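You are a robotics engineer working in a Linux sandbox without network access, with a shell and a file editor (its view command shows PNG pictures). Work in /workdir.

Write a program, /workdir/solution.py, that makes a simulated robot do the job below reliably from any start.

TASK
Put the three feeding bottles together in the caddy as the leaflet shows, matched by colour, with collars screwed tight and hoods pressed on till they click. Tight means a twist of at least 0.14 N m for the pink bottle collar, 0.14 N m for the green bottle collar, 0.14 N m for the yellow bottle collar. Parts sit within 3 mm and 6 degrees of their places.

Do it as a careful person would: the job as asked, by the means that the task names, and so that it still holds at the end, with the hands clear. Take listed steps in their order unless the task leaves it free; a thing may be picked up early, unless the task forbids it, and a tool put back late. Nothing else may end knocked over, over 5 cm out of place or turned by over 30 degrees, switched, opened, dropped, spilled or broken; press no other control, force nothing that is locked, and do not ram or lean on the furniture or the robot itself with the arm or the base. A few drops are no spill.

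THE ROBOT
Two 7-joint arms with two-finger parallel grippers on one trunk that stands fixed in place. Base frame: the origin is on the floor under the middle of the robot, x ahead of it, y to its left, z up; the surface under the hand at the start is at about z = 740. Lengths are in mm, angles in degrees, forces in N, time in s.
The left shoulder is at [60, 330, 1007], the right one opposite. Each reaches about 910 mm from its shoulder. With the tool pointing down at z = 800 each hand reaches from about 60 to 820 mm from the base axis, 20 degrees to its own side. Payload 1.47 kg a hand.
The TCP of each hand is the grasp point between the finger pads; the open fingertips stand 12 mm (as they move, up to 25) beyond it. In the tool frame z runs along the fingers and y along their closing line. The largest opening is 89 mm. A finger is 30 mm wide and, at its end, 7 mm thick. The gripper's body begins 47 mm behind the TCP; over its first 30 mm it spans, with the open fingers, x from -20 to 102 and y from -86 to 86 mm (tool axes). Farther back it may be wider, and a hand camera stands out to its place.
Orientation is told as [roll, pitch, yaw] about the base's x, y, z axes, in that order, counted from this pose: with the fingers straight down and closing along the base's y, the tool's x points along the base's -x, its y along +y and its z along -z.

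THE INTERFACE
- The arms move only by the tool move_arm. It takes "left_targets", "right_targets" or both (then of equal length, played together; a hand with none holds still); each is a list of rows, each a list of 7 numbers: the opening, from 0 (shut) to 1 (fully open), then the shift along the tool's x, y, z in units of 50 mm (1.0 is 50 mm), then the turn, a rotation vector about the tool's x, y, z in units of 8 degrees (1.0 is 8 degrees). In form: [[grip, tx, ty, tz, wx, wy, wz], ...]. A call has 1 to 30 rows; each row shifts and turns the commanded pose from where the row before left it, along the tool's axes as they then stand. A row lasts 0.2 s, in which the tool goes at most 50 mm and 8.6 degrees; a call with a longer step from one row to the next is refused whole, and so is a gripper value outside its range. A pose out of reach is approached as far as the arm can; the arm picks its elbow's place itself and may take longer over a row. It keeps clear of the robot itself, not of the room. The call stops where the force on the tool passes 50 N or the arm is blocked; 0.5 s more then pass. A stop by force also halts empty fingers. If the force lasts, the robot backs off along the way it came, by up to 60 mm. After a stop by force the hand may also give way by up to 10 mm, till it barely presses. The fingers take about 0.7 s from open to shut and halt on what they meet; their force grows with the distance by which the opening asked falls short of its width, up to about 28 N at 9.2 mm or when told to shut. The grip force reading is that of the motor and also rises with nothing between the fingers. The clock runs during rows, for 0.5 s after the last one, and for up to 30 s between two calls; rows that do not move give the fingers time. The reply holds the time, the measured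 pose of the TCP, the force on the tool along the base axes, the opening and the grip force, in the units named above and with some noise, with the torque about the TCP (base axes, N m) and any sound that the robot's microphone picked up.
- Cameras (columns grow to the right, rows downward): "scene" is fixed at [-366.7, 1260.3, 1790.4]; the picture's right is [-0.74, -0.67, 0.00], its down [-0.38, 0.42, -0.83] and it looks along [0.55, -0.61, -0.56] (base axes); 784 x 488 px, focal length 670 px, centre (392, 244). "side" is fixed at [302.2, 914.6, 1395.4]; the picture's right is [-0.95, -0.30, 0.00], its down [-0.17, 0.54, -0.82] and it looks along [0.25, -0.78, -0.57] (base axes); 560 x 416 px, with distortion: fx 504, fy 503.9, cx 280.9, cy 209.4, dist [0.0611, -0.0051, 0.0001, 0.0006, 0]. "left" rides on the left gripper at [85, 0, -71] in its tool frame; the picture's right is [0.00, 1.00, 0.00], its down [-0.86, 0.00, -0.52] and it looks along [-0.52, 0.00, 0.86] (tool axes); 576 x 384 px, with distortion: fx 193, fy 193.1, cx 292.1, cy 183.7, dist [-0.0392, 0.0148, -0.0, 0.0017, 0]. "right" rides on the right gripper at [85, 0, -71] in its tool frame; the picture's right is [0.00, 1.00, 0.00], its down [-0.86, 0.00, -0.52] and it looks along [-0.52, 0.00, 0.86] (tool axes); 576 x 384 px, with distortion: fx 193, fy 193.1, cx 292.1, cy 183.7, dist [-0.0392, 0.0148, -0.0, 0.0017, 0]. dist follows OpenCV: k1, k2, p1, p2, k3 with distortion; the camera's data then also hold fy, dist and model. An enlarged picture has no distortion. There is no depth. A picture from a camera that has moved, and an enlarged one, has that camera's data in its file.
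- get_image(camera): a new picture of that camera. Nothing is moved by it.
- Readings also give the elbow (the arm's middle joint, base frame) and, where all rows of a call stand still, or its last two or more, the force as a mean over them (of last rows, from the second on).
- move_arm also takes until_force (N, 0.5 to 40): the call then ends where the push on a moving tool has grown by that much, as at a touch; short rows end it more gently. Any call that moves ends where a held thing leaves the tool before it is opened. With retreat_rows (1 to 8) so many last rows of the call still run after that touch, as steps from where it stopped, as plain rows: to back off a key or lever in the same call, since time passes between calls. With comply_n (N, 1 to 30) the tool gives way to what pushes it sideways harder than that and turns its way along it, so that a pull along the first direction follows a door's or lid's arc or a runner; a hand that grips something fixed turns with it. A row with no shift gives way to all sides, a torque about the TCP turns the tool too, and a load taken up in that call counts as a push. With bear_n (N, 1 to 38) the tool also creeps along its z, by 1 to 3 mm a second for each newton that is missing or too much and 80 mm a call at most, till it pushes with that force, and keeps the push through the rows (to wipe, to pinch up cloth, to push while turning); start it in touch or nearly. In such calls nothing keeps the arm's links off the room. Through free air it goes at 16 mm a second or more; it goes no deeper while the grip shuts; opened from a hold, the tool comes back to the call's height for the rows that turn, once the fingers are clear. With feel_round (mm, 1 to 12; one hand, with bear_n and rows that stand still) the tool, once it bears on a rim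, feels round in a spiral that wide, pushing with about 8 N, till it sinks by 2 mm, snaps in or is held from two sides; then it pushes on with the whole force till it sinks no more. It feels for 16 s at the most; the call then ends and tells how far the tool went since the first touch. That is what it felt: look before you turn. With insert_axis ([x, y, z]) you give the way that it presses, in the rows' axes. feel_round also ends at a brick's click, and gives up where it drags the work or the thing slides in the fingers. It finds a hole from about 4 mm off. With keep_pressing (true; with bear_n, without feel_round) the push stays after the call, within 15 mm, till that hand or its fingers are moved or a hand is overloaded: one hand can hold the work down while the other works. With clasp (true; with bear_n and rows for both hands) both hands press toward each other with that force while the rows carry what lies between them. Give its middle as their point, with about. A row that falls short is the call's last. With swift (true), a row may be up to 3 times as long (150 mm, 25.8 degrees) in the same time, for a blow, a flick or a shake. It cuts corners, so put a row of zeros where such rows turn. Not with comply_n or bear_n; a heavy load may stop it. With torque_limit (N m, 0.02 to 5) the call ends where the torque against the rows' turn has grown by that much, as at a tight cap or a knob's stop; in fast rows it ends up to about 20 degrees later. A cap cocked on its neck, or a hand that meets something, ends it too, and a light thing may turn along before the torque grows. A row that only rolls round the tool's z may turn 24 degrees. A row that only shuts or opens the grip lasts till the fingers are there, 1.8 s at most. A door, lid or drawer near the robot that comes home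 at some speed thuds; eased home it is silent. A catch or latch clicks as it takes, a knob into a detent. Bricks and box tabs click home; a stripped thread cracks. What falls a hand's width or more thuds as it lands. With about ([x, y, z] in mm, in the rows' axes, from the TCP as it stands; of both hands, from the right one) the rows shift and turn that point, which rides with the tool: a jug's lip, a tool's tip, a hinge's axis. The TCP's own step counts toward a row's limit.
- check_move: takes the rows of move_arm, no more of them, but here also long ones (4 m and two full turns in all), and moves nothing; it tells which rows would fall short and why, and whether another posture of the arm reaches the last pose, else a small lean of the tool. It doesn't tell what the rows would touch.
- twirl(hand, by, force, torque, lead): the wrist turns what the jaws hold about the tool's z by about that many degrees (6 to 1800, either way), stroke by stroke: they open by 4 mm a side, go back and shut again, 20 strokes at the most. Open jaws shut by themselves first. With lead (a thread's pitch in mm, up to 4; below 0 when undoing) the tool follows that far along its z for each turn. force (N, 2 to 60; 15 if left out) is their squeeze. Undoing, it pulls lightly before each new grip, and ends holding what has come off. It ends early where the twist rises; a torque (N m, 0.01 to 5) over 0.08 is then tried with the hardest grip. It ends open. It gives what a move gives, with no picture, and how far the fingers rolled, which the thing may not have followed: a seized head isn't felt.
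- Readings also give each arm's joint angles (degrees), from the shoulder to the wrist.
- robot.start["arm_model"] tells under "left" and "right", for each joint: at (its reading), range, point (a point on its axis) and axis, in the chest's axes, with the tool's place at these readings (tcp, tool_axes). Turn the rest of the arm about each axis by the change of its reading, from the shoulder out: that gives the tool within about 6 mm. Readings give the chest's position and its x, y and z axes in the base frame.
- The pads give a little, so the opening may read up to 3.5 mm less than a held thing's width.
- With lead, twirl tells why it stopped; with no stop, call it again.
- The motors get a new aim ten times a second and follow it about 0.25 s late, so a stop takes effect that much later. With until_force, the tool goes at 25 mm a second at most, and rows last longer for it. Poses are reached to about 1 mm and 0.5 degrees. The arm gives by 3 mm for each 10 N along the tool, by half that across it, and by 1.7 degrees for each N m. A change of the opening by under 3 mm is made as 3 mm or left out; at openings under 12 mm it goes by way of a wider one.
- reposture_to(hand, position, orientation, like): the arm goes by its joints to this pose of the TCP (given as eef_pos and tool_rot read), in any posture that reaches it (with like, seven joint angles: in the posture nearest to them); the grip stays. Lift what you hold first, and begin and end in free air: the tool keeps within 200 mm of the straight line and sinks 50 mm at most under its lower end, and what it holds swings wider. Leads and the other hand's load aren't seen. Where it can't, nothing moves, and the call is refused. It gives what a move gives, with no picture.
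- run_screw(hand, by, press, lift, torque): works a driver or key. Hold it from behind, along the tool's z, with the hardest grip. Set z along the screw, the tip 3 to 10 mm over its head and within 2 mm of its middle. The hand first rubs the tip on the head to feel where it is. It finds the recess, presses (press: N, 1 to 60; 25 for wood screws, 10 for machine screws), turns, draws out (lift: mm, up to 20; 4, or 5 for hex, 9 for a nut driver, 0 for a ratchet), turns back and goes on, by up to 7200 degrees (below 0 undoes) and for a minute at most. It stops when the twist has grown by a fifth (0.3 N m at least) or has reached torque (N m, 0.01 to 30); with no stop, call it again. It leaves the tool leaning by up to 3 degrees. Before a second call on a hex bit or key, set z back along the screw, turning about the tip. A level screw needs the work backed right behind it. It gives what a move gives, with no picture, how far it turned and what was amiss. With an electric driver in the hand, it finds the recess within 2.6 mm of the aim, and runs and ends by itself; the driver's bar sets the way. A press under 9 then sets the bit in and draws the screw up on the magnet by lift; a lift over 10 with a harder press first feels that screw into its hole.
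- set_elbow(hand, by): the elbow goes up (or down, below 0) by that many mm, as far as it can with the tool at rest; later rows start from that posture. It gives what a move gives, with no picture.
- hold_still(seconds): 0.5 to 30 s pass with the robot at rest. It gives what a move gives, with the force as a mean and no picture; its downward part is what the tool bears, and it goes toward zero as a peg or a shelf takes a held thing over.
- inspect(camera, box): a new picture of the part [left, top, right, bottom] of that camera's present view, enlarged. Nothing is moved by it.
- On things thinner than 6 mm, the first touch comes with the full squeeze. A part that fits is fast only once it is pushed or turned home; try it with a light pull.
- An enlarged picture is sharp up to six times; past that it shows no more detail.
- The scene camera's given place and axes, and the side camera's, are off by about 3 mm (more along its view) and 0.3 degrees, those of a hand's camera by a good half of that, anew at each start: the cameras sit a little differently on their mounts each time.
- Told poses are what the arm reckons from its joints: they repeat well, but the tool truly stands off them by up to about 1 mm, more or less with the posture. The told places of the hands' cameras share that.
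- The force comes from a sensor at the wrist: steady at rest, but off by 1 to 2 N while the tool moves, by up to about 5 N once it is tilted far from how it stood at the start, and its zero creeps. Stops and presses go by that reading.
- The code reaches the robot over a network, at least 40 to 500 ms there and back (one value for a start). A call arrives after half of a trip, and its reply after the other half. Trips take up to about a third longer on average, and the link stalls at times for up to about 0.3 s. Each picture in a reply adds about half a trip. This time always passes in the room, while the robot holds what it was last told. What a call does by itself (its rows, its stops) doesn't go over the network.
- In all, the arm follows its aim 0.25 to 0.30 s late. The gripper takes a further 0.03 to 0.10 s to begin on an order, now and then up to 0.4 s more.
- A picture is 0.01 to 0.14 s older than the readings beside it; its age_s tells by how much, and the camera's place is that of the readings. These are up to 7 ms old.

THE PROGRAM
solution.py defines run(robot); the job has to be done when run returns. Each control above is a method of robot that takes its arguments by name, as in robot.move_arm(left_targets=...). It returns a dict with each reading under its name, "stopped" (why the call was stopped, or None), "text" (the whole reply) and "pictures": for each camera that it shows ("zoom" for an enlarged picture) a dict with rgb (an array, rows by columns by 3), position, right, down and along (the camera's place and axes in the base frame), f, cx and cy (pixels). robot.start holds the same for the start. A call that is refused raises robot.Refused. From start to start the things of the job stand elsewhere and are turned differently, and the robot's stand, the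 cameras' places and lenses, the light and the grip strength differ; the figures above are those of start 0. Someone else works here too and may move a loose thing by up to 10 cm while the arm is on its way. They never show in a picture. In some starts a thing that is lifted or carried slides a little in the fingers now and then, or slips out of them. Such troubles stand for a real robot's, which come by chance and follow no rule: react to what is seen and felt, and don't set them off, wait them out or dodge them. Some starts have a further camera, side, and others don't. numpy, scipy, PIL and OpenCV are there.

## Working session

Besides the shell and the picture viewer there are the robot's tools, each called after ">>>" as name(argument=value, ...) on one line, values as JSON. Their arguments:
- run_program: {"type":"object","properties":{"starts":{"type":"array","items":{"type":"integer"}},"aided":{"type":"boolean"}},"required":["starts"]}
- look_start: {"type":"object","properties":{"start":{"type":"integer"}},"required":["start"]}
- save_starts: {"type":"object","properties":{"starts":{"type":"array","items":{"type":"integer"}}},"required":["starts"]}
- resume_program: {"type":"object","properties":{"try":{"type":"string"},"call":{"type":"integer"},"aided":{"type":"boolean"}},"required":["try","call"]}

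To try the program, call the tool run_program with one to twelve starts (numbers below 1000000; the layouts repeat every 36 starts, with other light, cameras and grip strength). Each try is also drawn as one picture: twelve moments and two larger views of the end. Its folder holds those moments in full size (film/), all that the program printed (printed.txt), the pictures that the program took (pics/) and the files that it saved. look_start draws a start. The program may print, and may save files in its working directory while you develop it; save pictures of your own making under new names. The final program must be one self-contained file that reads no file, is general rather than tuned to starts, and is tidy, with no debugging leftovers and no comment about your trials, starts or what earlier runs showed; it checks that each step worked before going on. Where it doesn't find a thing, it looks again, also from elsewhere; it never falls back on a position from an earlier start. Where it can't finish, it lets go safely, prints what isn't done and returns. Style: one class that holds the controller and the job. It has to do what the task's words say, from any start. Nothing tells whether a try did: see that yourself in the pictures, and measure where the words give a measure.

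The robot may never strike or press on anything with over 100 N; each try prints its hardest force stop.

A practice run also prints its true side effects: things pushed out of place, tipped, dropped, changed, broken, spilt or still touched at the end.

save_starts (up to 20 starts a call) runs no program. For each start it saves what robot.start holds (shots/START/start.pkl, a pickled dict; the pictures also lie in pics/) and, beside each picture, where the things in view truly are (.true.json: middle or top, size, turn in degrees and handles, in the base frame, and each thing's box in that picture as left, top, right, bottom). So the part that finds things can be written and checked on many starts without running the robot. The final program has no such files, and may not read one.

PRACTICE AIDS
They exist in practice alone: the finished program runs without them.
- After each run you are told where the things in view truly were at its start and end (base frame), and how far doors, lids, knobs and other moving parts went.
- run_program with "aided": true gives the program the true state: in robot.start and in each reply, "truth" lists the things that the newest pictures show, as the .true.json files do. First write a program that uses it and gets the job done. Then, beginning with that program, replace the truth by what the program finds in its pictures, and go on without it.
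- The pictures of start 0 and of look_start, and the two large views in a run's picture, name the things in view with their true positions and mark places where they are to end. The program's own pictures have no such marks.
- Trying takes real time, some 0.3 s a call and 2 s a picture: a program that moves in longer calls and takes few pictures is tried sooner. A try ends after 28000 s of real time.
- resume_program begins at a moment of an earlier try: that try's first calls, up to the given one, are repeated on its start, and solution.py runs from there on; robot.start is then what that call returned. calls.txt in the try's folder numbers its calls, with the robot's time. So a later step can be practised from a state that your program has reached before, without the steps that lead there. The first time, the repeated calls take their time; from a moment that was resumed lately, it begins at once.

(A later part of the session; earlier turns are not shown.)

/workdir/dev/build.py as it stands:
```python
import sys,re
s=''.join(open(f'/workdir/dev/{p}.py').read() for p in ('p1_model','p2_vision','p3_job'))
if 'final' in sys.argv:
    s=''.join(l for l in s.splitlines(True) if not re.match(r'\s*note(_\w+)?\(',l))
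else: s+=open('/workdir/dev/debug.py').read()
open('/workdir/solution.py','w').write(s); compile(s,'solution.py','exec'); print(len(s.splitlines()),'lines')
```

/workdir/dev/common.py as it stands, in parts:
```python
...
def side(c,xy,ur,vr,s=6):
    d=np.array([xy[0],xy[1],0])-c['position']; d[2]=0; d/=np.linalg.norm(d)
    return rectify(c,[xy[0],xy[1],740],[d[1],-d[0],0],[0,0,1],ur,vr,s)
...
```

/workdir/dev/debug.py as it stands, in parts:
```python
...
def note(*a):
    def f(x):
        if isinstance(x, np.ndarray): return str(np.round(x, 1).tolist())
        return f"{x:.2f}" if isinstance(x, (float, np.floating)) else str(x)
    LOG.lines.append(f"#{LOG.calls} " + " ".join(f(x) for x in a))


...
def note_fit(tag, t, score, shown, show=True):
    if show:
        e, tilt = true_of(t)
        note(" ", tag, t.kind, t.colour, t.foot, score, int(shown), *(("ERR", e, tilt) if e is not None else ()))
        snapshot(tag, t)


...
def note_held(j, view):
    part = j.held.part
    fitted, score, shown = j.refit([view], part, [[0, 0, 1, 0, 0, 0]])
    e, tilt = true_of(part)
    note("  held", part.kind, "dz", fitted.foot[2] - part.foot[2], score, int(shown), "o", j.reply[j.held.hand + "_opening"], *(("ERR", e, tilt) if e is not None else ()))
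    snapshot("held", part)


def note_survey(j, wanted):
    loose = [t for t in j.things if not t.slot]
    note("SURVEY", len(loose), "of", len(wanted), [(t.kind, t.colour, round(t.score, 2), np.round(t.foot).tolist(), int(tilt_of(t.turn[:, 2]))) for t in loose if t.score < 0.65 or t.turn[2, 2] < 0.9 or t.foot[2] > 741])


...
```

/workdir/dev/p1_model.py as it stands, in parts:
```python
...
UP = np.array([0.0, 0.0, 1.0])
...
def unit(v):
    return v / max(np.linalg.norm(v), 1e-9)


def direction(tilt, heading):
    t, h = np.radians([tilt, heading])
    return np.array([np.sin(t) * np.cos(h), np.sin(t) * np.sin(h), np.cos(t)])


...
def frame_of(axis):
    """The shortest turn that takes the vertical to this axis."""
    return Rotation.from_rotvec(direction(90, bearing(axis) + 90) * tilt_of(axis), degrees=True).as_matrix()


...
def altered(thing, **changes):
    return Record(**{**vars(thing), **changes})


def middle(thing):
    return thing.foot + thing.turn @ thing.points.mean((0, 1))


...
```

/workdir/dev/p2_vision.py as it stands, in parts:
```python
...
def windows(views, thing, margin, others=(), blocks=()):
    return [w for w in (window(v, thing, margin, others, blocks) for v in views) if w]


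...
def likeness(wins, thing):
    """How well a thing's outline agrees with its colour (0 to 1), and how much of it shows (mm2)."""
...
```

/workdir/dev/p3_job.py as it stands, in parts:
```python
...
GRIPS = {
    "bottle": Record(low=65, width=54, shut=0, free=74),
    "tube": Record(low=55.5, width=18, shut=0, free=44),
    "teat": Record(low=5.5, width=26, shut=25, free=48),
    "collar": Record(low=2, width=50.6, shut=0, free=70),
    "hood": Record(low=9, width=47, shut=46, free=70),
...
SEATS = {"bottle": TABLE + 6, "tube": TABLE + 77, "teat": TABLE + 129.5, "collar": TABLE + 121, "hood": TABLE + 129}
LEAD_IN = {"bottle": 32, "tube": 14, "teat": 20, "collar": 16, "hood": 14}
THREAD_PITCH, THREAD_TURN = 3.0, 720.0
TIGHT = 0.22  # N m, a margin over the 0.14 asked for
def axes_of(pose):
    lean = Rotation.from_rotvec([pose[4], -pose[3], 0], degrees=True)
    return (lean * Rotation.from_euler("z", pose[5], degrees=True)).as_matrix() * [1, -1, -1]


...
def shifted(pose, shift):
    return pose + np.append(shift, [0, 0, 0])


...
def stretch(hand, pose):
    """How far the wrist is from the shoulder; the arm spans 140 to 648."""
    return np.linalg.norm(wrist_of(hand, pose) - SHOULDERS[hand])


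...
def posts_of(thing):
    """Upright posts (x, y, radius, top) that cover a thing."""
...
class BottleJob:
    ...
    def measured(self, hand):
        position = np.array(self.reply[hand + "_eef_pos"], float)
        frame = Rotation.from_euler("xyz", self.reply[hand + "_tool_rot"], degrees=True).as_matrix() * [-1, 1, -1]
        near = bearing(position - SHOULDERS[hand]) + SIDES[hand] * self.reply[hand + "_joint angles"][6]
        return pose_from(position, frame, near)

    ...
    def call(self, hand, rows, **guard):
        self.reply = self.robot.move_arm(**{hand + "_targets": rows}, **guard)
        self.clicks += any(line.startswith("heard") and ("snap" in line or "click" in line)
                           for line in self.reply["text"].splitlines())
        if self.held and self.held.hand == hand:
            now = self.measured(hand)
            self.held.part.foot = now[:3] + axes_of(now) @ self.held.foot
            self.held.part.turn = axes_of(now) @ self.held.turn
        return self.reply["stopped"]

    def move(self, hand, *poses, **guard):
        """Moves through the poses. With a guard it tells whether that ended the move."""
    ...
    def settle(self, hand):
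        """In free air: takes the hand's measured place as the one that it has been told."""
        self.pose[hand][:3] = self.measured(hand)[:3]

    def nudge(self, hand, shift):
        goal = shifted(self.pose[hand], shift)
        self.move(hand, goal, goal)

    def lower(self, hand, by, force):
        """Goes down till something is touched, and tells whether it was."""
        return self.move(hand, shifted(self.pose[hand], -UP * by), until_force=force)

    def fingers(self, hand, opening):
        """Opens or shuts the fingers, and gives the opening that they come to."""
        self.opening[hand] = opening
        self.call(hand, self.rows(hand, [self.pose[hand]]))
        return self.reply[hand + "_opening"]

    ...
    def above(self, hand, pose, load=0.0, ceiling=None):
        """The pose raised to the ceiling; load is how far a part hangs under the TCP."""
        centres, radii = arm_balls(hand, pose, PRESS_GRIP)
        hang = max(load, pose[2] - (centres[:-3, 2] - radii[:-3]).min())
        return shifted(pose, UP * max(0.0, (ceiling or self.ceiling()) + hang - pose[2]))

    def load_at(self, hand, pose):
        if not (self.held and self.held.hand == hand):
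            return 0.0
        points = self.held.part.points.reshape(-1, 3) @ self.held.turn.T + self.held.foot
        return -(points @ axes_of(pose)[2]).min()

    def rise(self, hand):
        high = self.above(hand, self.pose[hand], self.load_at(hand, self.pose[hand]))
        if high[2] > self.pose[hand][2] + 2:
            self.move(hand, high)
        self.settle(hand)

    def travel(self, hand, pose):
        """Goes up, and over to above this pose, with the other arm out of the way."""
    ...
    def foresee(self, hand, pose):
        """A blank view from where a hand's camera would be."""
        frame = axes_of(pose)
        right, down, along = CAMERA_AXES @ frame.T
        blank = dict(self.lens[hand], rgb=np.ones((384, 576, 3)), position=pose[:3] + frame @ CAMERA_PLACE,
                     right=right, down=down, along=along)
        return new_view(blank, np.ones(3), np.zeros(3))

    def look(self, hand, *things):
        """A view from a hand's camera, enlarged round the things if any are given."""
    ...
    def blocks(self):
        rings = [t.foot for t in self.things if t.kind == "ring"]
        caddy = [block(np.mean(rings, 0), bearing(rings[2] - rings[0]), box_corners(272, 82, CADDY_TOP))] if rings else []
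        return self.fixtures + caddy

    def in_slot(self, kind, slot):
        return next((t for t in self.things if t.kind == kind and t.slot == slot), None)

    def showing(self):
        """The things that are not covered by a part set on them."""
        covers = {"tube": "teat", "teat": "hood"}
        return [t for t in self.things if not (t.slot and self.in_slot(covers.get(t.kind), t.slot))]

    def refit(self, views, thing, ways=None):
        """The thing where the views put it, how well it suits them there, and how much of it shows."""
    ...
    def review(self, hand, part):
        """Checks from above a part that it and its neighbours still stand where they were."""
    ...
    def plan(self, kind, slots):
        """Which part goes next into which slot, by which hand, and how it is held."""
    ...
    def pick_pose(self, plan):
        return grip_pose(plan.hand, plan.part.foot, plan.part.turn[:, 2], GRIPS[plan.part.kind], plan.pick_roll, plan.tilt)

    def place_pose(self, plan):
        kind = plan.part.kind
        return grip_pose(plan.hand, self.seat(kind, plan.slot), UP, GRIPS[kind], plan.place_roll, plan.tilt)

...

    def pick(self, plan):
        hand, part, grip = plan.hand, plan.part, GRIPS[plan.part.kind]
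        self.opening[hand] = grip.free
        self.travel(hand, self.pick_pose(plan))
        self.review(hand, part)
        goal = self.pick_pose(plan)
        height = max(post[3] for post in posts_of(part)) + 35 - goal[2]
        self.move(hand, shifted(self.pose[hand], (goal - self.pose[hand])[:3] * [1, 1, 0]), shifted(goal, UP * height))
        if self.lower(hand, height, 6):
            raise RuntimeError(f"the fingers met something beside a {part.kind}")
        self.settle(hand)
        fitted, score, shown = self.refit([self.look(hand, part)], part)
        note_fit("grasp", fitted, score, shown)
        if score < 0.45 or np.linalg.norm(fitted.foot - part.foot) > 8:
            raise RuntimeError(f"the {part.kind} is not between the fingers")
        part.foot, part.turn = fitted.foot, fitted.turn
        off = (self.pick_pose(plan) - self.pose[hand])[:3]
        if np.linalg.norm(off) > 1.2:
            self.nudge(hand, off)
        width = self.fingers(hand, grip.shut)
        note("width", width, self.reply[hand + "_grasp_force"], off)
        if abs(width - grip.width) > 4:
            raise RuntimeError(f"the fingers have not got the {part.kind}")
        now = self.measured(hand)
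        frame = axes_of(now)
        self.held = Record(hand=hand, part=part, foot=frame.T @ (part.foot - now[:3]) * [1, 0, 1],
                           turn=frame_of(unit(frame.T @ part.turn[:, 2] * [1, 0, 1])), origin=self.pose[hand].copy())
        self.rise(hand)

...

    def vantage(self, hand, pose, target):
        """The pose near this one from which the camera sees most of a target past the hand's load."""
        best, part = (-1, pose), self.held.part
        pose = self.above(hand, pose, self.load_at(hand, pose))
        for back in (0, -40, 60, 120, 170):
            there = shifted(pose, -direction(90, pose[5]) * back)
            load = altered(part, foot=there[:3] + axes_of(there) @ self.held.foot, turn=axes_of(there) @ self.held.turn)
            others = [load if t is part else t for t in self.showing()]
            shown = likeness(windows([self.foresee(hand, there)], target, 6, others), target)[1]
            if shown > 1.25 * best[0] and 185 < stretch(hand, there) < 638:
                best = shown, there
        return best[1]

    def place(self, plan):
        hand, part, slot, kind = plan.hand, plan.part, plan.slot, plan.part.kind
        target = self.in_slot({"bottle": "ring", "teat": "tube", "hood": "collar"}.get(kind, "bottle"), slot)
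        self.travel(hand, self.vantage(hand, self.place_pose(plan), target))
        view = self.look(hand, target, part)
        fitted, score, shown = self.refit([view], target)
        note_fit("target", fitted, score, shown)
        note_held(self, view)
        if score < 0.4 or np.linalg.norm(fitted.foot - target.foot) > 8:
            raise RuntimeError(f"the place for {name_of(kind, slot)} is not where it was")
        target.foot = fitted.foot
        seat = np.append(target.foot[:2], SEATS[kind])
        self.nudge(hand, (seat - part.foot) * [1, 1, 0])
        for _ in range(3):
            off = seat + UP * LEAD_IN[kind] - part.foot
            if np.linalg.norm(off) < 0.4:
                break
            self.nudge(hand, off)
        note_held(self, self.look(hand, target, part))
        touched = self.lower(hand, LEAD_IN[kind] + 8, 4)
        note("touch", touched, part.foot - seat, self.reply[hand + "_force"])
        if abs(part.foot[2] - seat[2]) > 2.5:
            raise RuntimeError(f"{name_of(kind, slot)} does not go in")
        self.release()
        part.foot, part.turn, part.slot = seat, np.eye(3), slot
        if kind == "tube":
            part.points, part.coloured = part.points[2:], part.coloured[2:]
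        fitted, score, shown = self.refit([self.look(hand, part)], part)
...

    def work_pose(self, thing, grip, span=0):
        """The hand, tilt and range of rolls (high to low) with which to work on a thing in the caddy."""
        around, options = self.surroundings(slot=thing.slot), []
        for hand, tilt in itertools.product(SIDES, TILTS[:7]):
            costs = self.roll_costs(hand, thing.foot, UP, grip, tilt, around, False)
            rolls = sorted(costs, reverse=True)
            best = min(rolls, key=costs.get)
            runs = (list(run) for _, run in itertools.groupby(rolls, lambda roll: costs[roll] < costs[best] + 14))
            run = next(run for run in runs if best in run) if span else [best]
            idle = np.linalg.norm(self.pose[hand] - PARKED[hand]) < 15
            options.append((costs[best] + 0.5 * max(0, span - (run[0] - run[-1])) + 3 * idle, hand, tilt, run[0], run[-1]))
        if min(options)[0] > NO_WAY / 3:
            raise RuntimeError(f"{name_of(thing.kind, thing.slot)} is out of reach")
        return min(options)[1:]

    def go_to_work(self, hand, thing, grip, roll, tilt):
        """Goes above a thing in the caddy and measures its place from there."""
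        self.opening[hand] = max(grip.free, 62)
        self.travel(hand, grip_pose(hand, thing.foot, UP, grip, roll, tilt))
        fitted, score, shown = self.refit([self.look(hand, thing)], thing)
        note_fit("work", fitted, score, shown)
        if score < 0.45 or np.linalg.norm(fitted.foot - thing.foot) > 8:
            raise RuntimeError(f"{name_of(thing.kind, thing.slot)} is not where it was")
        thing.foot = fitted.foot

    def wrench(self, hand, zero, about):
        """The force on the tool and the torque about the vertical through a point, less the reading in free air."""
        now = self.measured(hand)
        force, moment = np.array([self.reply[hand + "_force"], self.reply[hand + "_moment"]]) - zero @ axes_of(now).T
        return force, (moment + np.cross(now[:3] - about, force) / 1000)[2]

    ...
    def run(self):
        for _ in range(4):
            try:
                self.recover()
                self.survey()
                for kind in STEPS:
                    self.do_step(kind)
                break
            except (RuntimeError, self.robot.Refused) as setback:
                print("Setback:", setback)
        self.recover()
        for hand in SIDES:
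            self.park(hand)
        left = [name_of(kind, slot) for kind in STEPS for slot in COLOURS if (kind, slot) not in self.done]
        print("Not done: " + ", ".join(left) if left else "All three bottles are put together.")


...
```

View /workdir/tmp/m.png

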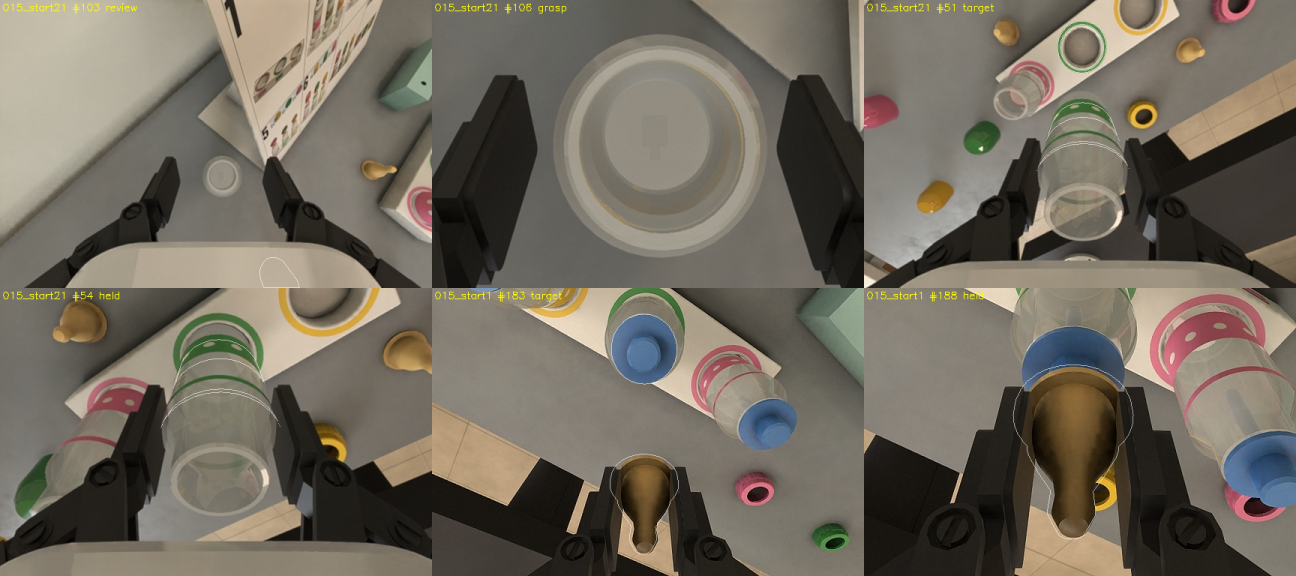

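```bash
cd /workdir && sed -n 1,40p runs/007_start21/printed.txt | cut -c1-260; sed -n '/^def run/,$p' runs/007_start21/solution.py | head -60; grep -v "joints allow" runs/015_start1/log.txt | sed -n 20,62p | cut -c1-200
```

```text
go [ 400 -350 1050] t 5.6 [400.0, -350.3, 1048.4] [0.1 0.3 0. ] F [-0.4, 0.5, 0.0] M [-0.08, -0.05, -0.01] o 88.8 0.0 J [ 26 -30 -23 129 -11  79   8] 
go [ 450  200 1050] t 11.2 [450.1, 200.3, 1050.3] [-0.1  0.1  0.1] F [0.1, 0.1, 0.0] M [-0.02, 0.02, 0.0] o 88.8 0.1 J [ 28 -13  -8 117  -2  76  20] 
go [689 118 828] t 17.0 [689.1, 118.4, 828.2] [ -0.1  -0.  -30.1] F [0.0, 0.1, 0.4] M [-0.01, 0.0, 0.0] o 88.8 0.0 J [ 24  47  -8  71   7  62 -15] 
grip 0 t 18.7 [689.0, 118.4, 828.1] [ -0.2   0.  -30.1] F [-0.2, -0.1, 0.2] M [0.02, -0.03, 0.0] o 54.0 27.9 J [ 24  47  -8  71   7  62 -15] 
go [525   3 875] t 25.0 [525.6, 3.6, 875.5] [  0.1  -0.  -90. ] F [-0.3, -0.5, 0.2] M [0.07, -0.04, 0.0] o 54.0 27.6 J [ 33  24   2 101  -1  55 -54] 
go [525   3 820] t 29.1 [525.7, 3.5, 834.2] [  0.    0.1 -90. ] F [-0.1, 0.0, 1.0] M [0.03, 0.03, 0.01] o 54.0 27.7 J [ 33  27   3 103  -2  50 -54] ["stopped in row 17 (left hand): the force on the tool changed by as much as was asked; the commanded pose now l
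grip None t 29.9 [525.7, 3.5, 834.2] [  0.    0.1 -90. ] F [-0.1, 0.1, 0.4] M [0.0, 0.01, 0.01] o 54.0 28.1 J [ 33  27   3 103  -2  50 -54] 
grip 0.8 t 31.0 [525.7, 3.5, 834.1] [  0.    0.1 -90. ] F [0.0, 0.0, 0.4] M [0.0, 0.01, 0.01] o 70.8 0.0 J [ 33  27   3 103  -2  50 -54] 
   TRUE bottle caddy [525.0, 3.0, 755.0] -91.0 0 [740.0, 770.0]
   TRUE green feeding bottle [526.0, 3.0, 806.0] -28.0 0 [746.0, 867.0]
go [ 587 -169  820] t 41.0 [587.5, -167.5, 820.1] [0.2 0.4 0. ] F [0.0, 0.1, 0.2] M [0.0, 0.0, 0.0] o 44.8 0.0 J [ 33  27 -18 108  11  46  10] 
grip 0 t 42.2 [587.5, -167.6, 820.2] [0.2 0.4 0. ] F [-0.1, 0.3, -0.2] M [-0.03, -0.01, 0.0] o 18.0 27.9 J [ 33  27 -18 108  11  46  10] 
go [525   3 950] t 47.5 [525.3, 3.4, 951.1] [0.2 0.3 0. ] F [-0.3, 0.2, -0.3] M [-0.02, -0.05, 0.0] o 18.0 27.8 J [ 47  21 -14  94   5  66  32] 
go [525   3 875] t 52.4 [525.3, 4.0, 897.3] [0.2 0.2 0. ] F [-0.4, 0.0, 0.1] M [0.0, -0.08, 0.01] o 17.6 28.2 J [ 46  24 -13  98   6  59  32] ["stopped in row 20 (right hand): the force on the tool changed by as much as was asked; the commanded pose now lies o
grip None t 53.1 [525.4, 4.0, 897.2] [0.2 0.2 0. ] F [-0.2, 0.3, -0.3] M [-0.04, -0.03, 0.01] o 17.6 28.4 J [ 46  24 -13  98   6  59  32] 
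grip 0.4 t 54.3 [525.4, 4.0, 897.2] [0.2 0.2 0. ] F [-0.2, 0.2, -0.1] M [-0.02, -0.03, 0.01] o 35.6 0.0 J [ 46  24 -13  98   6  59  32] 
   TRUE vent tube [525.0, 4.0, 850.0] 100.0 0 [817.0, 883.0]
   TRUE green feeding bottle [526.0, 3.0, 806.0] -28.0 0 [746.0, 867.0]
go [ 425 -133  769] t 60.3 [425.5, -133.2, 768.2] [0.1 0.2 0. ] F [-0.3, 0.1, 0.1] M [-0.02, -0.04, -0.01] o 53.6 0.0 J [ 44  12 -15 141   7  27  23] 
grip 0 t 61.5 [425.2, -132.8, 768.4] [0.2 0.3 0.1] F [-0.3, 0.4, 0.5] M [-0.06, -0.03, -0.01] o 19.6 28.0 J [ 44  12 -15 141   7  27  23] 
go [525   3 925] t 66.8 [524.6, 2.9, 925.3] [0.2 0.3 0.1] F [-0.3, 0.4, 0.7] M [-0.06, -0.04, 0.01] o 18.0 28.0 J [ 46  22 -13  96   5  62  32] 
go [525   3 885] t 68.1 [524.5, 3.0, 922.3] [0.2 0.2 0. ] F [-0.2, -0.2, 0.7] M [0.02, -0.02, 0.01] o 18.0 28.1 J [ 46  22 -12  97   5  62  32] ["stopped in row 3 (right hand): the force on the tool changed by as much as was asked; the commanded pose now lies 
grip None t 68.9 [524.5, 3.1, 922.3] [0.2 0.3 0. ] F [-0.2, -0.1, 0.3] M [0.02, -0.03, 0.01] o 18.0 27.8 J [ 46  22 -12  97   5  62  32] 
grip 0.6 t 70.2 [524.5, 3.1, 922.3] [0.2 0.3 0. ] F [0.0, 0.0, 0.4] M [0.01, -0.01, 0.01] o 53.6 0.1 J [ 46  22 -12  97   5  62  32] 
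   TRUE green feeding bottle [526.0, 3.0, 806.0] -28.0 0 [746.0, 867.0]
   TRUE teat [526.0, 2.0, 890.0] -163.0 0 [869.0, 912.0]
go [ 481 -314  765] t 76.9 [481.8, -313.1, 763.5] [0.1 0.3 0. ] F [-0.1, 0.1, 0.2] M [-0.03, -0.03, 0.01] o 75.6 0.0 J [ 30  15 -26 139  15  28  -9] 
grip 0 t 78.6 [481.8, -313.2, 763.9] [0.2 0.3 0. ] F [0.0, 0.0, 0.2] M [0.0, 0.0, 0.01] o 50.8 27.6 J [ 30  15 -26 139  15  28  -9] 
go [525   3 940] t 84.8 [525.6, 2.9, 939.5] [0.2 0.3 0. ] F [-0.1, 0.5, 0.2] M [-0.07, -0.03, 0.01] o 50.8 27.7 J [ 46  21 -12  95   5  64  32] 
go [525   3 870] t 89.7 [525.2, 3.4, 885.5] [0.3 0.3 0. ] F [0.1, -0.1, 0.2] M [0.0, -0.05, 0.0] o 50.8 27.7 J [ 46  24 -12 100   6  57  32] ["stopped in row 21 (right hand): the force on the tool changed by as much as was asked; the commanded pose now lies on
grip None t 90.4 [525.2, 3.5, 885.5] [0.2 0.3 0. ] F [0.1, 0.1, 0.2] M [-0.04, -0.01, 0.0] o 50.8 28.0 J [ 46  24 -12  99   6  57  32] 
   TRUE bottle caddy [525.0, 3.0, 755.0] -91.0 0 [740.0, 770.0]
   TRUE green feeding bottle [525.0, 3.0, 807.0] -28.0 0 [746.0, 867.0]
   TRUE teat [525.0, 3.0, 891.0] -162.0 0 [869.0, 912.0]
   TRUE green bottle collar [525.0, 3.0, 871.0] -84.0 0 [861.0, 881.0]
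twirl t 119.6 [524.9, 2.4, 884.4] [-0.4  0.1  0.9] F [0.2, 0.2, 0.0] M [-0.02, 0.04, 0.0] o 74.4 0.0 J [38 24 -3 99  2 57 34] ['fingers rolled: 360.0', 'strokes: 4']
   TRUE bottle caddy [525.0, 3.0, 755.0] -91.0 0 [740.0, 770.0]
   TRUE green feeding bottle [526.0, 3.0, 806.0] 120.0 0 [746.0, 867.0]
   TRUE green bottle collar [526.0, 3.0, 870.0] -83.0 0 [860.0, 880.0]
twirl t 148.7 [526.5, 3.4, 883.2] [-0.7 -0.   0.2] F [0.3, 0.0, 0.4] M [-0.01, 0.05, 0.0] o 74.4 0.1 J [33 25  2 98 -1 58 36] ['fingers rolled: 360.0', 'strokes: 4']
def run(robot):
    b=B(robot); H=(525,3)
    def pick(h,xy,z,yaw,g0):
        b.go(h,[*b.cmd[h][0][:2],1000],quiet=True)
        b.go(h,[*xy,1000],ori(yaw),grip=g0,quiet=True)
        b.go(h,[*xy,z+50],quiet=True); b.zoom(h,[*xy,760],100)
        b.go(h,[*xy,z],step=15); b.still(h,0)
        b.go(h,[*xy,z+30],step=10,quiet=True); b.go(h,[*xy,1000],quiet=True); b.zoom(h,b.cmd[h][0]-[0,0,20],120)
    def place(h,yaw,z0,z1,f,g):
        b.go(h,[*H,1000],ori(yaw),quiet=True); b.go(h,[*H,z0]); b.zoom(h,b.cmd[h][0]-[0,0,30],120)
        b.go(h,[*H,z1],step=3,until_force=f); b.still(h); b.zoom('side',[*H,860],50)
    b.go('right',[400,-350,1050],ori(0))
    b.go('left',[450,200,1050],ori(0))
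    pick('left',(689,118),828,-30,1.)
    place('left',-90,875,820,5,0); b.still('left',.8); b.true('green','caddy')
    b.go('left',[*H,1000],quiet=True); b.go('left',[450,350,1000],ori(0),quiet=True)
    pick('right',(587,-169),740+56+24,0,.5)
    place('right',0,950,875,3,0); b.still('right',.4); b.true('green','vent')
    pick('right',(425,-133),740+5+24,0,.6)
    place('right',0,925,885,3,0); b.still('right',.6); b.true('green','teat')
    pick('right',(481,-314),740+3+22,0,.85)
    place('right',0,940,870,4,0); b.true('green','teat','caddy')
    for i in range(3):
        b.last=robot.twirl(hand='right',by=360,force=15,torque=.2,lead=3); b.show('right','twirl'); b.true('green','caddy')
#45   grasp bottle green [714.3, 166.7, 740.0] 0.73 468 ERR [1.3, -1.3, 0.5] 0
#46 width 53.60 28.10 [0.6, -0.0, -0.1]
#49   target ring green [578.9, 42.6, 770.0] 0.88 1111 ERR [-0.1, -1.4, 0.0] 0
#49   held bottle dz 0.56 0.72 464 o 53.60 ERR [1.1, -1.7, -0.4] 0
#54   held bottle dz -0.28 0.73 449 o 53.60 ERR [0.6, -0.8, -0.1] 0
#55 touch True [0.2, 0.2, 0.1] [0.3, -0.2, 0.1]
#58   placed bottle green [578.7, 42.9, 746.0] 0.72 287 ERR [0.7, -1.1, 0.5] 0
#59 check left 8 6.27 every row is in reach
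#59 PLAN bottle yellow left 8 6.27 [742.7, 269.0, 740.0] [8.0, -0.7, -5.1] [7.5, -2.8, -20.8]
#61   review bottle yellow [743.0, 269.1, 740.0] 0.69 286 ERR [1.0, -1.9, 0.5] 0
#64   grasp bottle yellow [743.3, 269.8, 740.0] 0.75 473 ERR [1.3, -1.2, 0.5] 0
#66 width 53.60 28.30 [0.2, 1.1, -1.0]
#69   target ring yellow [569.3, 137.6, 770.0] 0.85 1131 ERR [0.2, -0.9, 0.0] 0
#69   held bottle dz -0.34 0.73 470 o 53.60 ERR [0.2, -0.3, -0.7] 0
#74   held bottle dz -0.91 0.72 456 o 53.60 ERR [0.4, -1.3, -0.1] 0
#75 touch True [-0.2, 0.2, 0.2] [-0.2, 0.1, 0.9]
#78   placed bottle yellow [569.1, 137.7, 746.0] 0.73 300 ERR [0.1, -1.3, 0.5] 0
#79 check left 0 0.00 every row is in reach
#79 PLAN tube yellow left 0 0.00 [455.7, 64.0, 740.0] [0.0, -0.0, -33.9] [0.0, -0.0, -20.7]
#81   review tube blue [455.8, 63.5, 740.0] 0.93 1129 ERR [-0.2, -0.5, 0.2] 0
#84   grasp tube blue [455.7, 63.3, 740.0] 0.91 1138 ERR [-0.3, -0.7, 0.2] 0
#85 width 17.80 28.00 [-0.5, -0.7, 0.3]
#88   target bottle yellow [569.6, 137.8, 746.0] 0.72 552 ERR [0.6, -1.2, 0.5] 0
#88   held tube dz -0.61 0.73 759 o 17.80 ERR [0.5, -0.3, -1.0] 1
#93   held tube dz -0.21 0.65 763 o 17.80 ERR [0.6, -0.5, -0.7] 1
#94 touch True [0.3, -0.6, -0.3] [0.0, 0.2, 0.5]
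#97   placed tube blue [569.5, 137.3, 817.0] 0.94 968 ERR [0.5, -0.7, 0.2] 0
#98 check left 8 5.40 every row is in reach
#98 PLAN tube green left 8 5.40 [691.2, 87.9, 740.0] [7.5, -2.9, -21.0] [7.0, -3.9, -29.0]
#100   review tube blue [692.2, 88.0, 740.0] 0.91 1136 ERR [1.2, -1.0, 0.2] 0
#103   grasp tube blue [691.6, 88.3, 740.0] 0.92 1149 ERR [0.6, -0.7, 0.2] 0
#104 width 17.80 27.90 [-0.5, 0.1, -0.1]
#107   target bottle green [578.9, 43.3, 746.0] 0.73 437 ERR [0.9, -0.7, 0.5] 0
#107   held tube dz -1.45 0.85 751 o 17.80 ERR [0.6, -1.1, 0.9] 0
#112   held tube dz -0.79 0.82 771 o 17.80 ERR [-0.1, -1.2, -0.1] 0
#113 touch True [0.1, 0.1, 0.1] [0.1, -0.3, 0.7]
#116   placed tube blue [578.7, 43.4, 817.0] 0.94 1006 ERR [-0.3, -0.6, 0.2] 0
#117 check right 22 12.66 every row is in reach
#117 PLAN tube pink right 22 12.66 [775.8, -127.1, 740.0] [21.2, 6.0, 15.8] [19.5, 10.2, 27.8]
#120   review tube blue [776.4, -125.4, 740.0] 0.93 1180 ERR [0.4, 0.6, 0.2] 0
#123   grasp tube blue [775.9, -125.3, 740.0] 0.96 1178 ERR [-0.1, 0.7, 0.2] 0
#125 width 17.80 28.10 [-1.5, -0.7, -0.2]
#128   target bottle pink [588.0, -51.4, 746.0] 0.64 400 ERR [-0.0, -0.4, 0.5] 0
```

```bash
cd /workdir && python - <<'E'
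s=open('dev/p3_job.py').read()
def rep(a,b,cnt=1):
    global s
    assert s.count(a)>=1,a
    s=s.replace(a,b)
def between(a,b,new):
    global s
    i=s.index(a); j=s.index(b,i); s=s[:i]+new+s[j:]
rep('''LEAD_IN = {"bottle": 32, "tube": 14, "teat": 20, "collar": 16, "hood": 14}
''','''LEAD_IN = {"bottle": 46, "tube": 16, "teat": 24, "collar": 20, "hood": 18}
# A part that comes to a stop less far above its seat than this has gone in.
CAUGHT = {"bottle": 20, "tube": 3, "teat": 12, "collar": 3.5, "hood": 3.5}
''')
rep('''        if self.held and self.held.hand == hand:
            now = self.measured(hand)
            self.held.part.foot''','''        if "left the tool" in (self.reply["stopped"] or ""):
            note_lost(self)
            self.held, self.pose[hand] = None, self.measured(hand)
            raise RuntimeError("a part has slipped out of the fingers")
        if self.held and self.held.hand == hand:
            now = self.measured(hand)
            self.held.part.foot''')
between('    def pick(self, plan):','    def work_pose(','''    def vantage(self, hand, pose, target):
        """The pose above or near this one from which the camera sees most of a target."""
        pose = self.above(hand, pose, self.load_at(hand, pose))
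        best = -1, pose
        for back in (0, -40, 60, 120, 170):
            there, others = shifted(pose, -direction(90, pose[5]) * back), self.showing()
            if self.held:
                load = altered(self.held.part, foot=there[:3] + axes_of(there) @ self.held.foot,
                               turn=axes_of(there) @ self.held.turn)
                others = [load if t is self.held.part else t for t in others]
            shown = likeness(windows([self.foresee(hand, there)], target, 6, others), target)[1]
            if shown > 1.25 * best[0] and best[0] < 350 * (1 + bool(self.held)) and 185 < stretch(hand, there) < 638:
                best = shown, there
        return best[1]

    def confirm(self, view, thing, tag):
        """Measures the place of a thing anew, if enough of it shows; it has to be near where it was."""
        fitted, score, shown = self.refit([view], thing)
        note_fit(tag, fitted, score, shown)
        if likeness(windows([view], thing, 8, self.showing(), self.blocks()), thing)[1] < 150:
            return False
        if score < 0.4 or np.linalg.norm(middle(fitted) - middle(thing)) > 8:
            raise RuntimeError(f"a {thing.kind} is not where it was")
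        thing.foot, thing.turn = fitted.foot, fitted.turn
        return True

    def check_load(self, view):
        """Follows a part that has slid in the fingers."""
        held, part = self.held, self.held.part
        if abs(self.reply[held.hand + "_opening"] - GRIPS[part.kind].width) > 4:
            self.held = None
            raise RuntimeError(f"the {part.kind} is no longer in the fingers")
        note_held(self, view)
        fitted, score, shown = self.refit([view], part, [[0, 0, 1, 0, 0, 0]])
        if shown > 200 and score > 0.5 and part.foot[2] - fitted.foot[2] > 2:
            held.foot += axes_of(self.pose[held.hand]).T @ (fitted.foot - part.foot)
            part.foot = fitted.foot

    def pick(self, plan):
        hand, part, grip = plan.hand, plan.part, GRIPS[plan.part.kind]
        self.opening[hand] = grip.free
        self.travel(hand, self.vantage(hand, self.pick_pose(plan), part))
        self.review(hand, part)
        goal = self.pick_pose(plan)
        height = max(post[3] for post in posts_of(part)) + 35 - goal[2]
        self.move(hand, shifted(self.pose[hand], (goal - self.pose[hand])[:3] * [1, 1, 0]), shifted(goal, UP * height))
        if self.lower(hand, height, 6):
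            raise RuntimeError(f"the fingers met something beside a {part.kind}")
        self.settle(hand)
        self.confirm(self.look(hand, part), part, "grasp")
        off = (self.pick_pose(plan) - self.pose[hand])[:3]
        if np.linalg.norm(off) > 1.2:
            self.nudge(hand, off)
        width = self.fingers(hand, grip.shut)
        note("width", width, self.reply[hand + "_grasp_force"], off)
        if abs(width - grip.width) > 4:
            raise RuntimeError(f"the fingers have not got the {part.kind}")
        now = self.measured(hand)
        frame = axes_of(now)
        self.held = Record(hand=hand, part=part, foot=frame.T @ (part.foot - now[:3]) * [1, 0, 1],
                           turn=frame_of(unit(frame.T @ part.turn[:, 2] * [1, 0, 1])), origin=self.pose[hand].copy())
        self.rise(hand)

    def release(self):
        hand, grip = self.held.hand, GRIPS[self.held.part.kind]
        self.held = None
        self.fingers(hand, grip.free)
        self.rise(hand)

    def line_up(self, hand, goal):
        for _ in range(3):
            off = goal - self.held.part.foot
            if np.linalg.norm(off) > 0.5:
                self.nudge(hand, off)

    def feel_in(self, hand, seat):
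        """Lowers the held part onto its seat; where it meets a rim, it is tried a little to each side."""
        part = self.held.part
        offsets = [np.zeros(3)] + [direction(90, a) * r for r, n in ((1.5, 6), (3.0, 9)) for a in np.arange(0, 360, 360 / n)]
        for offset in offsets:
            if offset.any():
                self.nudge(hand, UP * 2)
                self.nudge(hand, (seat + offset - part.foot) * [1, 1, 0])
            touched = self.lower(hand, part.foot[2] - seat[2] + 5, 4)
            note("touch", touched, part.foot - seat, self.reply[hand + "_force"])
            if not touched:
                break
            if part.foot[2] - seat[2] < CAUGHT[part.kind]:
                return
        raise RuntimeError(f"the {part.kind} does not go in")

    def place(self, plan):
        hand, part, slot, kind = plan.hand, plan.part, plan.slot, plan.part.kind
        target = self.in_slot({"bottle": "ring", "teat": "tube", "hood": "collar"}.get(kind, "bottle"), slot)
        self.travel(hand, self.vantage(hand, self.place_pose(plan), target))
        view = self.look(hand, target, part)
        self.check_load(view)
        self.confirm(view, target, "target")
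        seat = np.append(target.foot[:2], SEATS[kind])
        self.nudge(hand, (seat - part.foot) * [1, 1, 0])
        self.line_up(hand, seat + UP * LEAD_IN[kind])
        self.check_load(self.look(hand, part))
        self.feel_in(hand, seat)
        self.release()
        part.foot, part.turn, part.slot = seat, np.eye(3), slot
        if kind == "tube":
            part.points, part.coloured = part.points[2:], part.coloured[2:]
        fitted, score, shown = self.refit([self.look(hand, part)], part)
        note_fit("placed", fitted, score, shown)

''')
between('        fitted, score, shown = self.refit([self.look(hand, thing)], thing)\n        note_fit("work"','    def wrench','''        self.confirm(self.look(hand, thing), thing, "work")

''')
rep("for _ in range(4):\n            try:","for _ in range(12):\n            try:")
open('dev/p3_job.py','w').write(s)
s=open('dev/debug.py').read()
rep('def note_survey','''def note_lost(j):
    if j.held:
        now = j.measured(j.held.hand)
        note("LOST", j.held.part.kind, "foot", now[:3] + axes_of(now) @ j.held.foot, "from", j.held.origin[:3], "t", j.reply["time"])


def note_survey''')
rep('''note("SURVEY", len(loose)''','''note("SURVEY", "t", j.reply["time"], len(loose)''')
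open('dev/debug.py','w').write(s)
E
python dev/build.py
cat > dev/lg.py <<'E'
# lg.py RUN [from [to]] : compact log
import sys,re
L=open(f'/workdir/runs/{sys.argv[1]}/log.txt').read().splitlines()
a=int(sys.argv[2]) if len(sys.argv)>2 else 0; b=int(sys.argv[3]) if len(sys.argv)>3 else 10**9
for l in L:
    m=re.match(r'#(\d+)',l)
    if not m or a<=int(m[1])<=b: print(re.sub(r', ',',',l)[:230])
E
```

```text
1177 lines
```

>>> run_program(starts=[21,1,4], aided=true)

```text
start 21: the program ran to its end; ended at 762 s after 538 calls; force stops 0; side effects: none; picture: runs/016_start21/film.png
truly, at the start (base frame, mm): bottle caddy middle [525.0, 3.0, 755.0], turned -91.0 degrees; pink feeding bottle middle [602.0, 477.0, 800.0], turned -91.0 degrees; vent tube middle [587.0, -169.0, 773.0], turned 98.0 degrees; teat middle [609.0, 86.0, 761.0], turned -93.0 degrees; green feeding bottle middle [689.0, 118.0, 800.0], turned 31.0 degrees; vent tube middle [553.0, -388.0, 773.0], turned -58.0 degrees; teat middle [606.0, -304.0, 761.0], turned -17.0 degrees; yellow feeding bottle middle [822.0, 297.0, 800.0], turned -154.0 degrees; vent tube middle [407.0, -345.0, 773.0], turned 145.0 degrees; teat middle [425.0, -133.0, 761.0], turned -150.0 degrees; pink bottle collar middle [452.0, -209.0, 750.0], turned -93.0 degrees; pink bottle hood middle [645.0, 356.0, 765.0], turned 7.0 degrees; green bottle collar middle [481.0, -314.0, 750.0], turned -84.0 degrees; green bottle hood middle [502.0, 240.0, 765.0], turned 167.0 degrees; yellow bottle collar middle [372.0, -21.0, 750.0], turned -50.0 degrees; yellow bottle hood middle [459.0, 422.0, 765.0], turned -95.0 degrees
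truly, at the end (base frame, mm): bottle caddy middle [540.0, 1.0, 755.0], turned -85.0 degrees; pink feeding bottle middle [531.0, 97.0, 806.0], turned -118.0 degrees; vent tube middle [540.0, 2.0, 850.0], turned 133.0 degrees; teat middle [609.0, 86.0, 761.0], turned -93.0 degrees; green feeding bottle middle [540.0, 1.0, 806.0], turned 26.0 degrees; vent tube middle [531.0, 97.0, 850.0], turned -13.0 degrees; teat middle [606.0, -304.0, 761.0], turned -17.0 degrees; yellow feeding bottle middle [548.0, -93.0, 806.0], turned -91.0 degrees; vent tube middle [515.0, -311.0, 753.0], turned 150.0 degrees; teat middle [425.0, -133.0, 761.0], turned -150.0 degrees; pink bottle collar middle [452.0, -209.0, 750.0], turned -93.0 degrees; pink bottle hood middle [645.0, 356.0, 765.0], turned 7.0 degrees; green bottle collar middle [481.0, -313.0, 750.0], turned -84.0 degrees; green bottle hood middle [502.0, 240.0, 765.0], turned 167.0 degrees; yellow bottle collar middle [372.0, -21.0, 750.0], turned -50.0 degrees; yellow bottle hood middle [459.0, 422.0, 765.0], turned -95.0 degrees
Setback: a part has slipped out of the fingers
Setback: a tube is not where it was
Setback: the tube does not go in
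Setback: a bottle is not where it was
Setback: a part has slipped out of the fingers
Setback: a bottle is not where it was
Setback: a bottle is not where it was
Setback: a bottle is not where it was
Setback: a bottle is not where it was
Setback: a bottle is not where it was
Setback: a bottle is not where it was
Setback: a bottle is not where it was
Not done: the tube of the yellow bottle, the teat of the pink bottle, the teat of the green bottle, the teat of the yellow bottle, the collar of the pink bottle, the collar of the green bottle, the collar of the yellow bottle, the hood of the pink bottle, the hood of the green bottle, the hood of the yellow bottle

start 1: the program ran to its end; ended at 1261 s after 696 calls; force stops 0; side effects: none; picture: runs/016_start1/film.png
truly, at the start (base frame, mm): bottle caddy middle [579.0, 44.0, 755.0], turned 96.0 degrees; pink feeding bottle middle [709.0, 356.0, 800.0], turned -8.0 degrees; vent tube middle [456.0, 64.0, 773.0], turned 44.0 degrees; teat middle [730.0, -385.0, 761.0], turned 73.0 degrees; green feeding bottle middle [713.0, 168.0, 800.0], turned -112.0 degrees; vent tube middle [776.0, -126.0, 773.0], turned 58.0 degrees; teat middle [757.0, 14.0, 761.0], turned 115.0 degrees; yellow feeding bottle middle [742.0, 271.0, 800.0], turned -150.0 degrees; vent tube middle [691.0, 89.0, 773.0], turned -163.0 degrees; teat middle [565.0, -197.0, 761.0], turned -82.0 degrees; pink bottle collar middle [501.0, -209.0, 750.0], turned -177.0 degrees; pink bottle hood middle [565.0, 414.0, 765.0], turned 121.0 degrees; green bottle collar middle [503.0, -396.0, 750.0], turned -41.0 degrees; green bottle hood middle [602.0, 288.0, 765.0], turned -70.0 degrees; yellow bottle collar middle [426.0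, -82.0, 750.0], turned 45.0 degrees; yellow bottle hood middle [437.0, 264.0, 765.0], turned 82.0 degrees
truly, at the end (base frame, mm): bottle caddy middle [580.0, 45.0, 755.0], turned 96.0 degrees; pink feeding bottle middle [590.0, -49.0, 806.0], turned -31.0 degrees; vent tube middle [570.0, 139.0, 850.0], turned 55.0 degrees; teat middle [591.0, -48.0, 890.0], turned 109.0 degrees; green feeding bottle middle [580.0, 45.0, 806.0], turned 17.0 degrees; vent tube middle [591.0, -48.0, 850.0], turned 76.0 degrees; teat middle [570.0, 139.0, 890.0], turned 119.0 degrees; yellow feeding bottle middle [570.0, 140.0, 806.0], turned -166.0 degrees; vent tube middle [579.0, 45.0, 850.0], turned -14.0 degrees; teat middle [579.0, 45.0, 890.0], turned 94.0 degrees; pink bottle collar middle [590.0, -49.0, 865.0], turned -166.0 degrees; pink bottle hood middle [565.0, 414.0, 765.0], turned 121.0 degrees; green bottle collar middle [580.0, 45.0, 865.0], turned 161.0 degrees; green bottle hood middle [602.0, 288.0, 765.0], turned -70.0 degrees; yellow bottle collar middle [426.0, -82.0, 750.0], turned 45.0 degrees; yellow bottle hood middle [437.0, 264.0, 765.0], turned 82.0 degrees
Setback: a part has slipped out of the fingers
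Setback: a part has slipped out of the fingers
Setback: a teat is not where it was
Setback: the collar of the pink bottle does not get tight
Setback: a part has slipped out of the fingers
Setback: the fingers have not got the collar of the pink bottle
Setback: the fingers have not got the collar of the pink bottle
Setback: the fingers have not got the collar of the pink bottle
Setback: a part has slipped out of the fingers
Setback: the fingers have not got the collar of the pink bottle
Setback: a part has slipped out of the fingers
Setback: the fingers have not got the collar of the pink bottle
Not done: the collar of the pink bottle, the collar of the yellow bottle, the hood of the pink bottle, the hood of the green bottle, the hood of the yellow bottle

start 4: the program ran to its end; ended at 432 s after 293 calls; force stops 0; side effects: none; picture: runs/016_start4/film.png
truly, at the start (base frame, mm): bottle caddy middle [580.0, 100.0, 755.0], turned -90.0 degrees; pink feeding bottle middle [800.0, 418.0, 800.0], turned 129.0 degrees; vent tube middle [486.0, 14.0, 773.0], turned 149.0 degrees; teat middle [440.0, 141.0, 761.0], turned -77.0 degrees; green feeding bottle middle [762.0, 171.0, 800.0], turned -141.0 degrees; vent tube middle [551.0, -126.0, 773.0], turned 180.0 degrees; teat middle [794.0, -4.0, 761.0], turned -51.0 degrees; yellow feeding bottle middle [799.0, 301.0, 800.0], turned 94.0 degrees; vent tube middle [613.0, -267.0, 773.0], turned -85.0 degrees; teat middle [673.0, 130.0, 761.0], turned 60.0 degrees; pink bottle collar middle [462.0, -224.0, 750.0], turned 162.0 degrees; pink bottle hood middle [624.0, 506.0, 765.0], turned -176.0 degrees; green bottle collar middle [477.0, -309.0, 750.0], turned -143.0 degrees; green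 bottle hood middle [576.0, 330.0, 765.0], turned 75.0 degrees; yellow bottle collar middle [458.0, -73.0, 750.0], turned -175.0 degrees; yellow bottle hood middle [574.0, 420.0, 765.0], turned -127.0 degrees
truly, at the end (base frame, mm): bottle caddy middle [580.0, 100.0, 755.0], turned -90.0 degrees; pink feeding bottle middle [580.0, 194.0, 806.0], turned 108.0 degrees; vent tube middle [486.0, 14.0, 773.0], turned 149.0 degrees; teat middle [440.0, 141.0, 761.0], turned -77.0 degrees; green feeding bottle middle [820.0, 236.0, 767.0], turned 138.0 degrees; vent tube middle [551.0, -126.0, 773.0], turned 180.0 degrees; teat middle [794.0, -4.0, 761.0], turned -51.0 degrees; yellow feeding bottle middle [580.0, 4.0, 806.0], turned 63.0 degrees; vent tube middle [613.0, -267.0, 773.0], turned -85.0 degrees; teat middle [673.0, 130.0, 761.0], turned 60.0 degrees; pink bottle collar middle [462.0, -224.0, 750.0], turned 162.0 degrees; pink bottle hood middle [624.0, 506.0, 765.0], turned -176.0 degrees; green bottle collar middle [477.0, -309.0, 750.0], turned -143.0 degrees; green bottle hood middle [576.0, 330.0, 765.0], turned 75.0 degrees; yellow bottle collar middle [458.0, -73.0, 750.0], turned -175.0 degrees; yellow bottle hood middle [574.0, 420.0, 765.0], turned -127.0 degrees
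Setback: a part has slipped out of the fingers
Setback: no bottle is in sight and within reach
Setback: no bottle is in sight and within reach
Setback: no bottle is in sight and within reach
Setback: no bottle is in sight and within reach
Setback: no bottle is in sight and within reach
Setback: no bottle is in sight and within reach
Setback: no bottle is in sight and within reach
Setback: no bottle is in sight and within reach
Setback: no bottle is in sight and within reach
Setback: no bottle is in sight and within reach
Setback: no bottle is in sight and within reach
Not done: the green bottle, the tube of the pink bottle, the tube of the green bottle, the tube of the yellow bottle, the teat of the pink bottle, the teat of the green bottle, the teat of the yellow bottle, the collar of the pink bottle, the collar of the green bottle, the collar of the yellow bottle, the hood of the pink bottle, the hood of the green bottle, the hood of the yellow bottle
```

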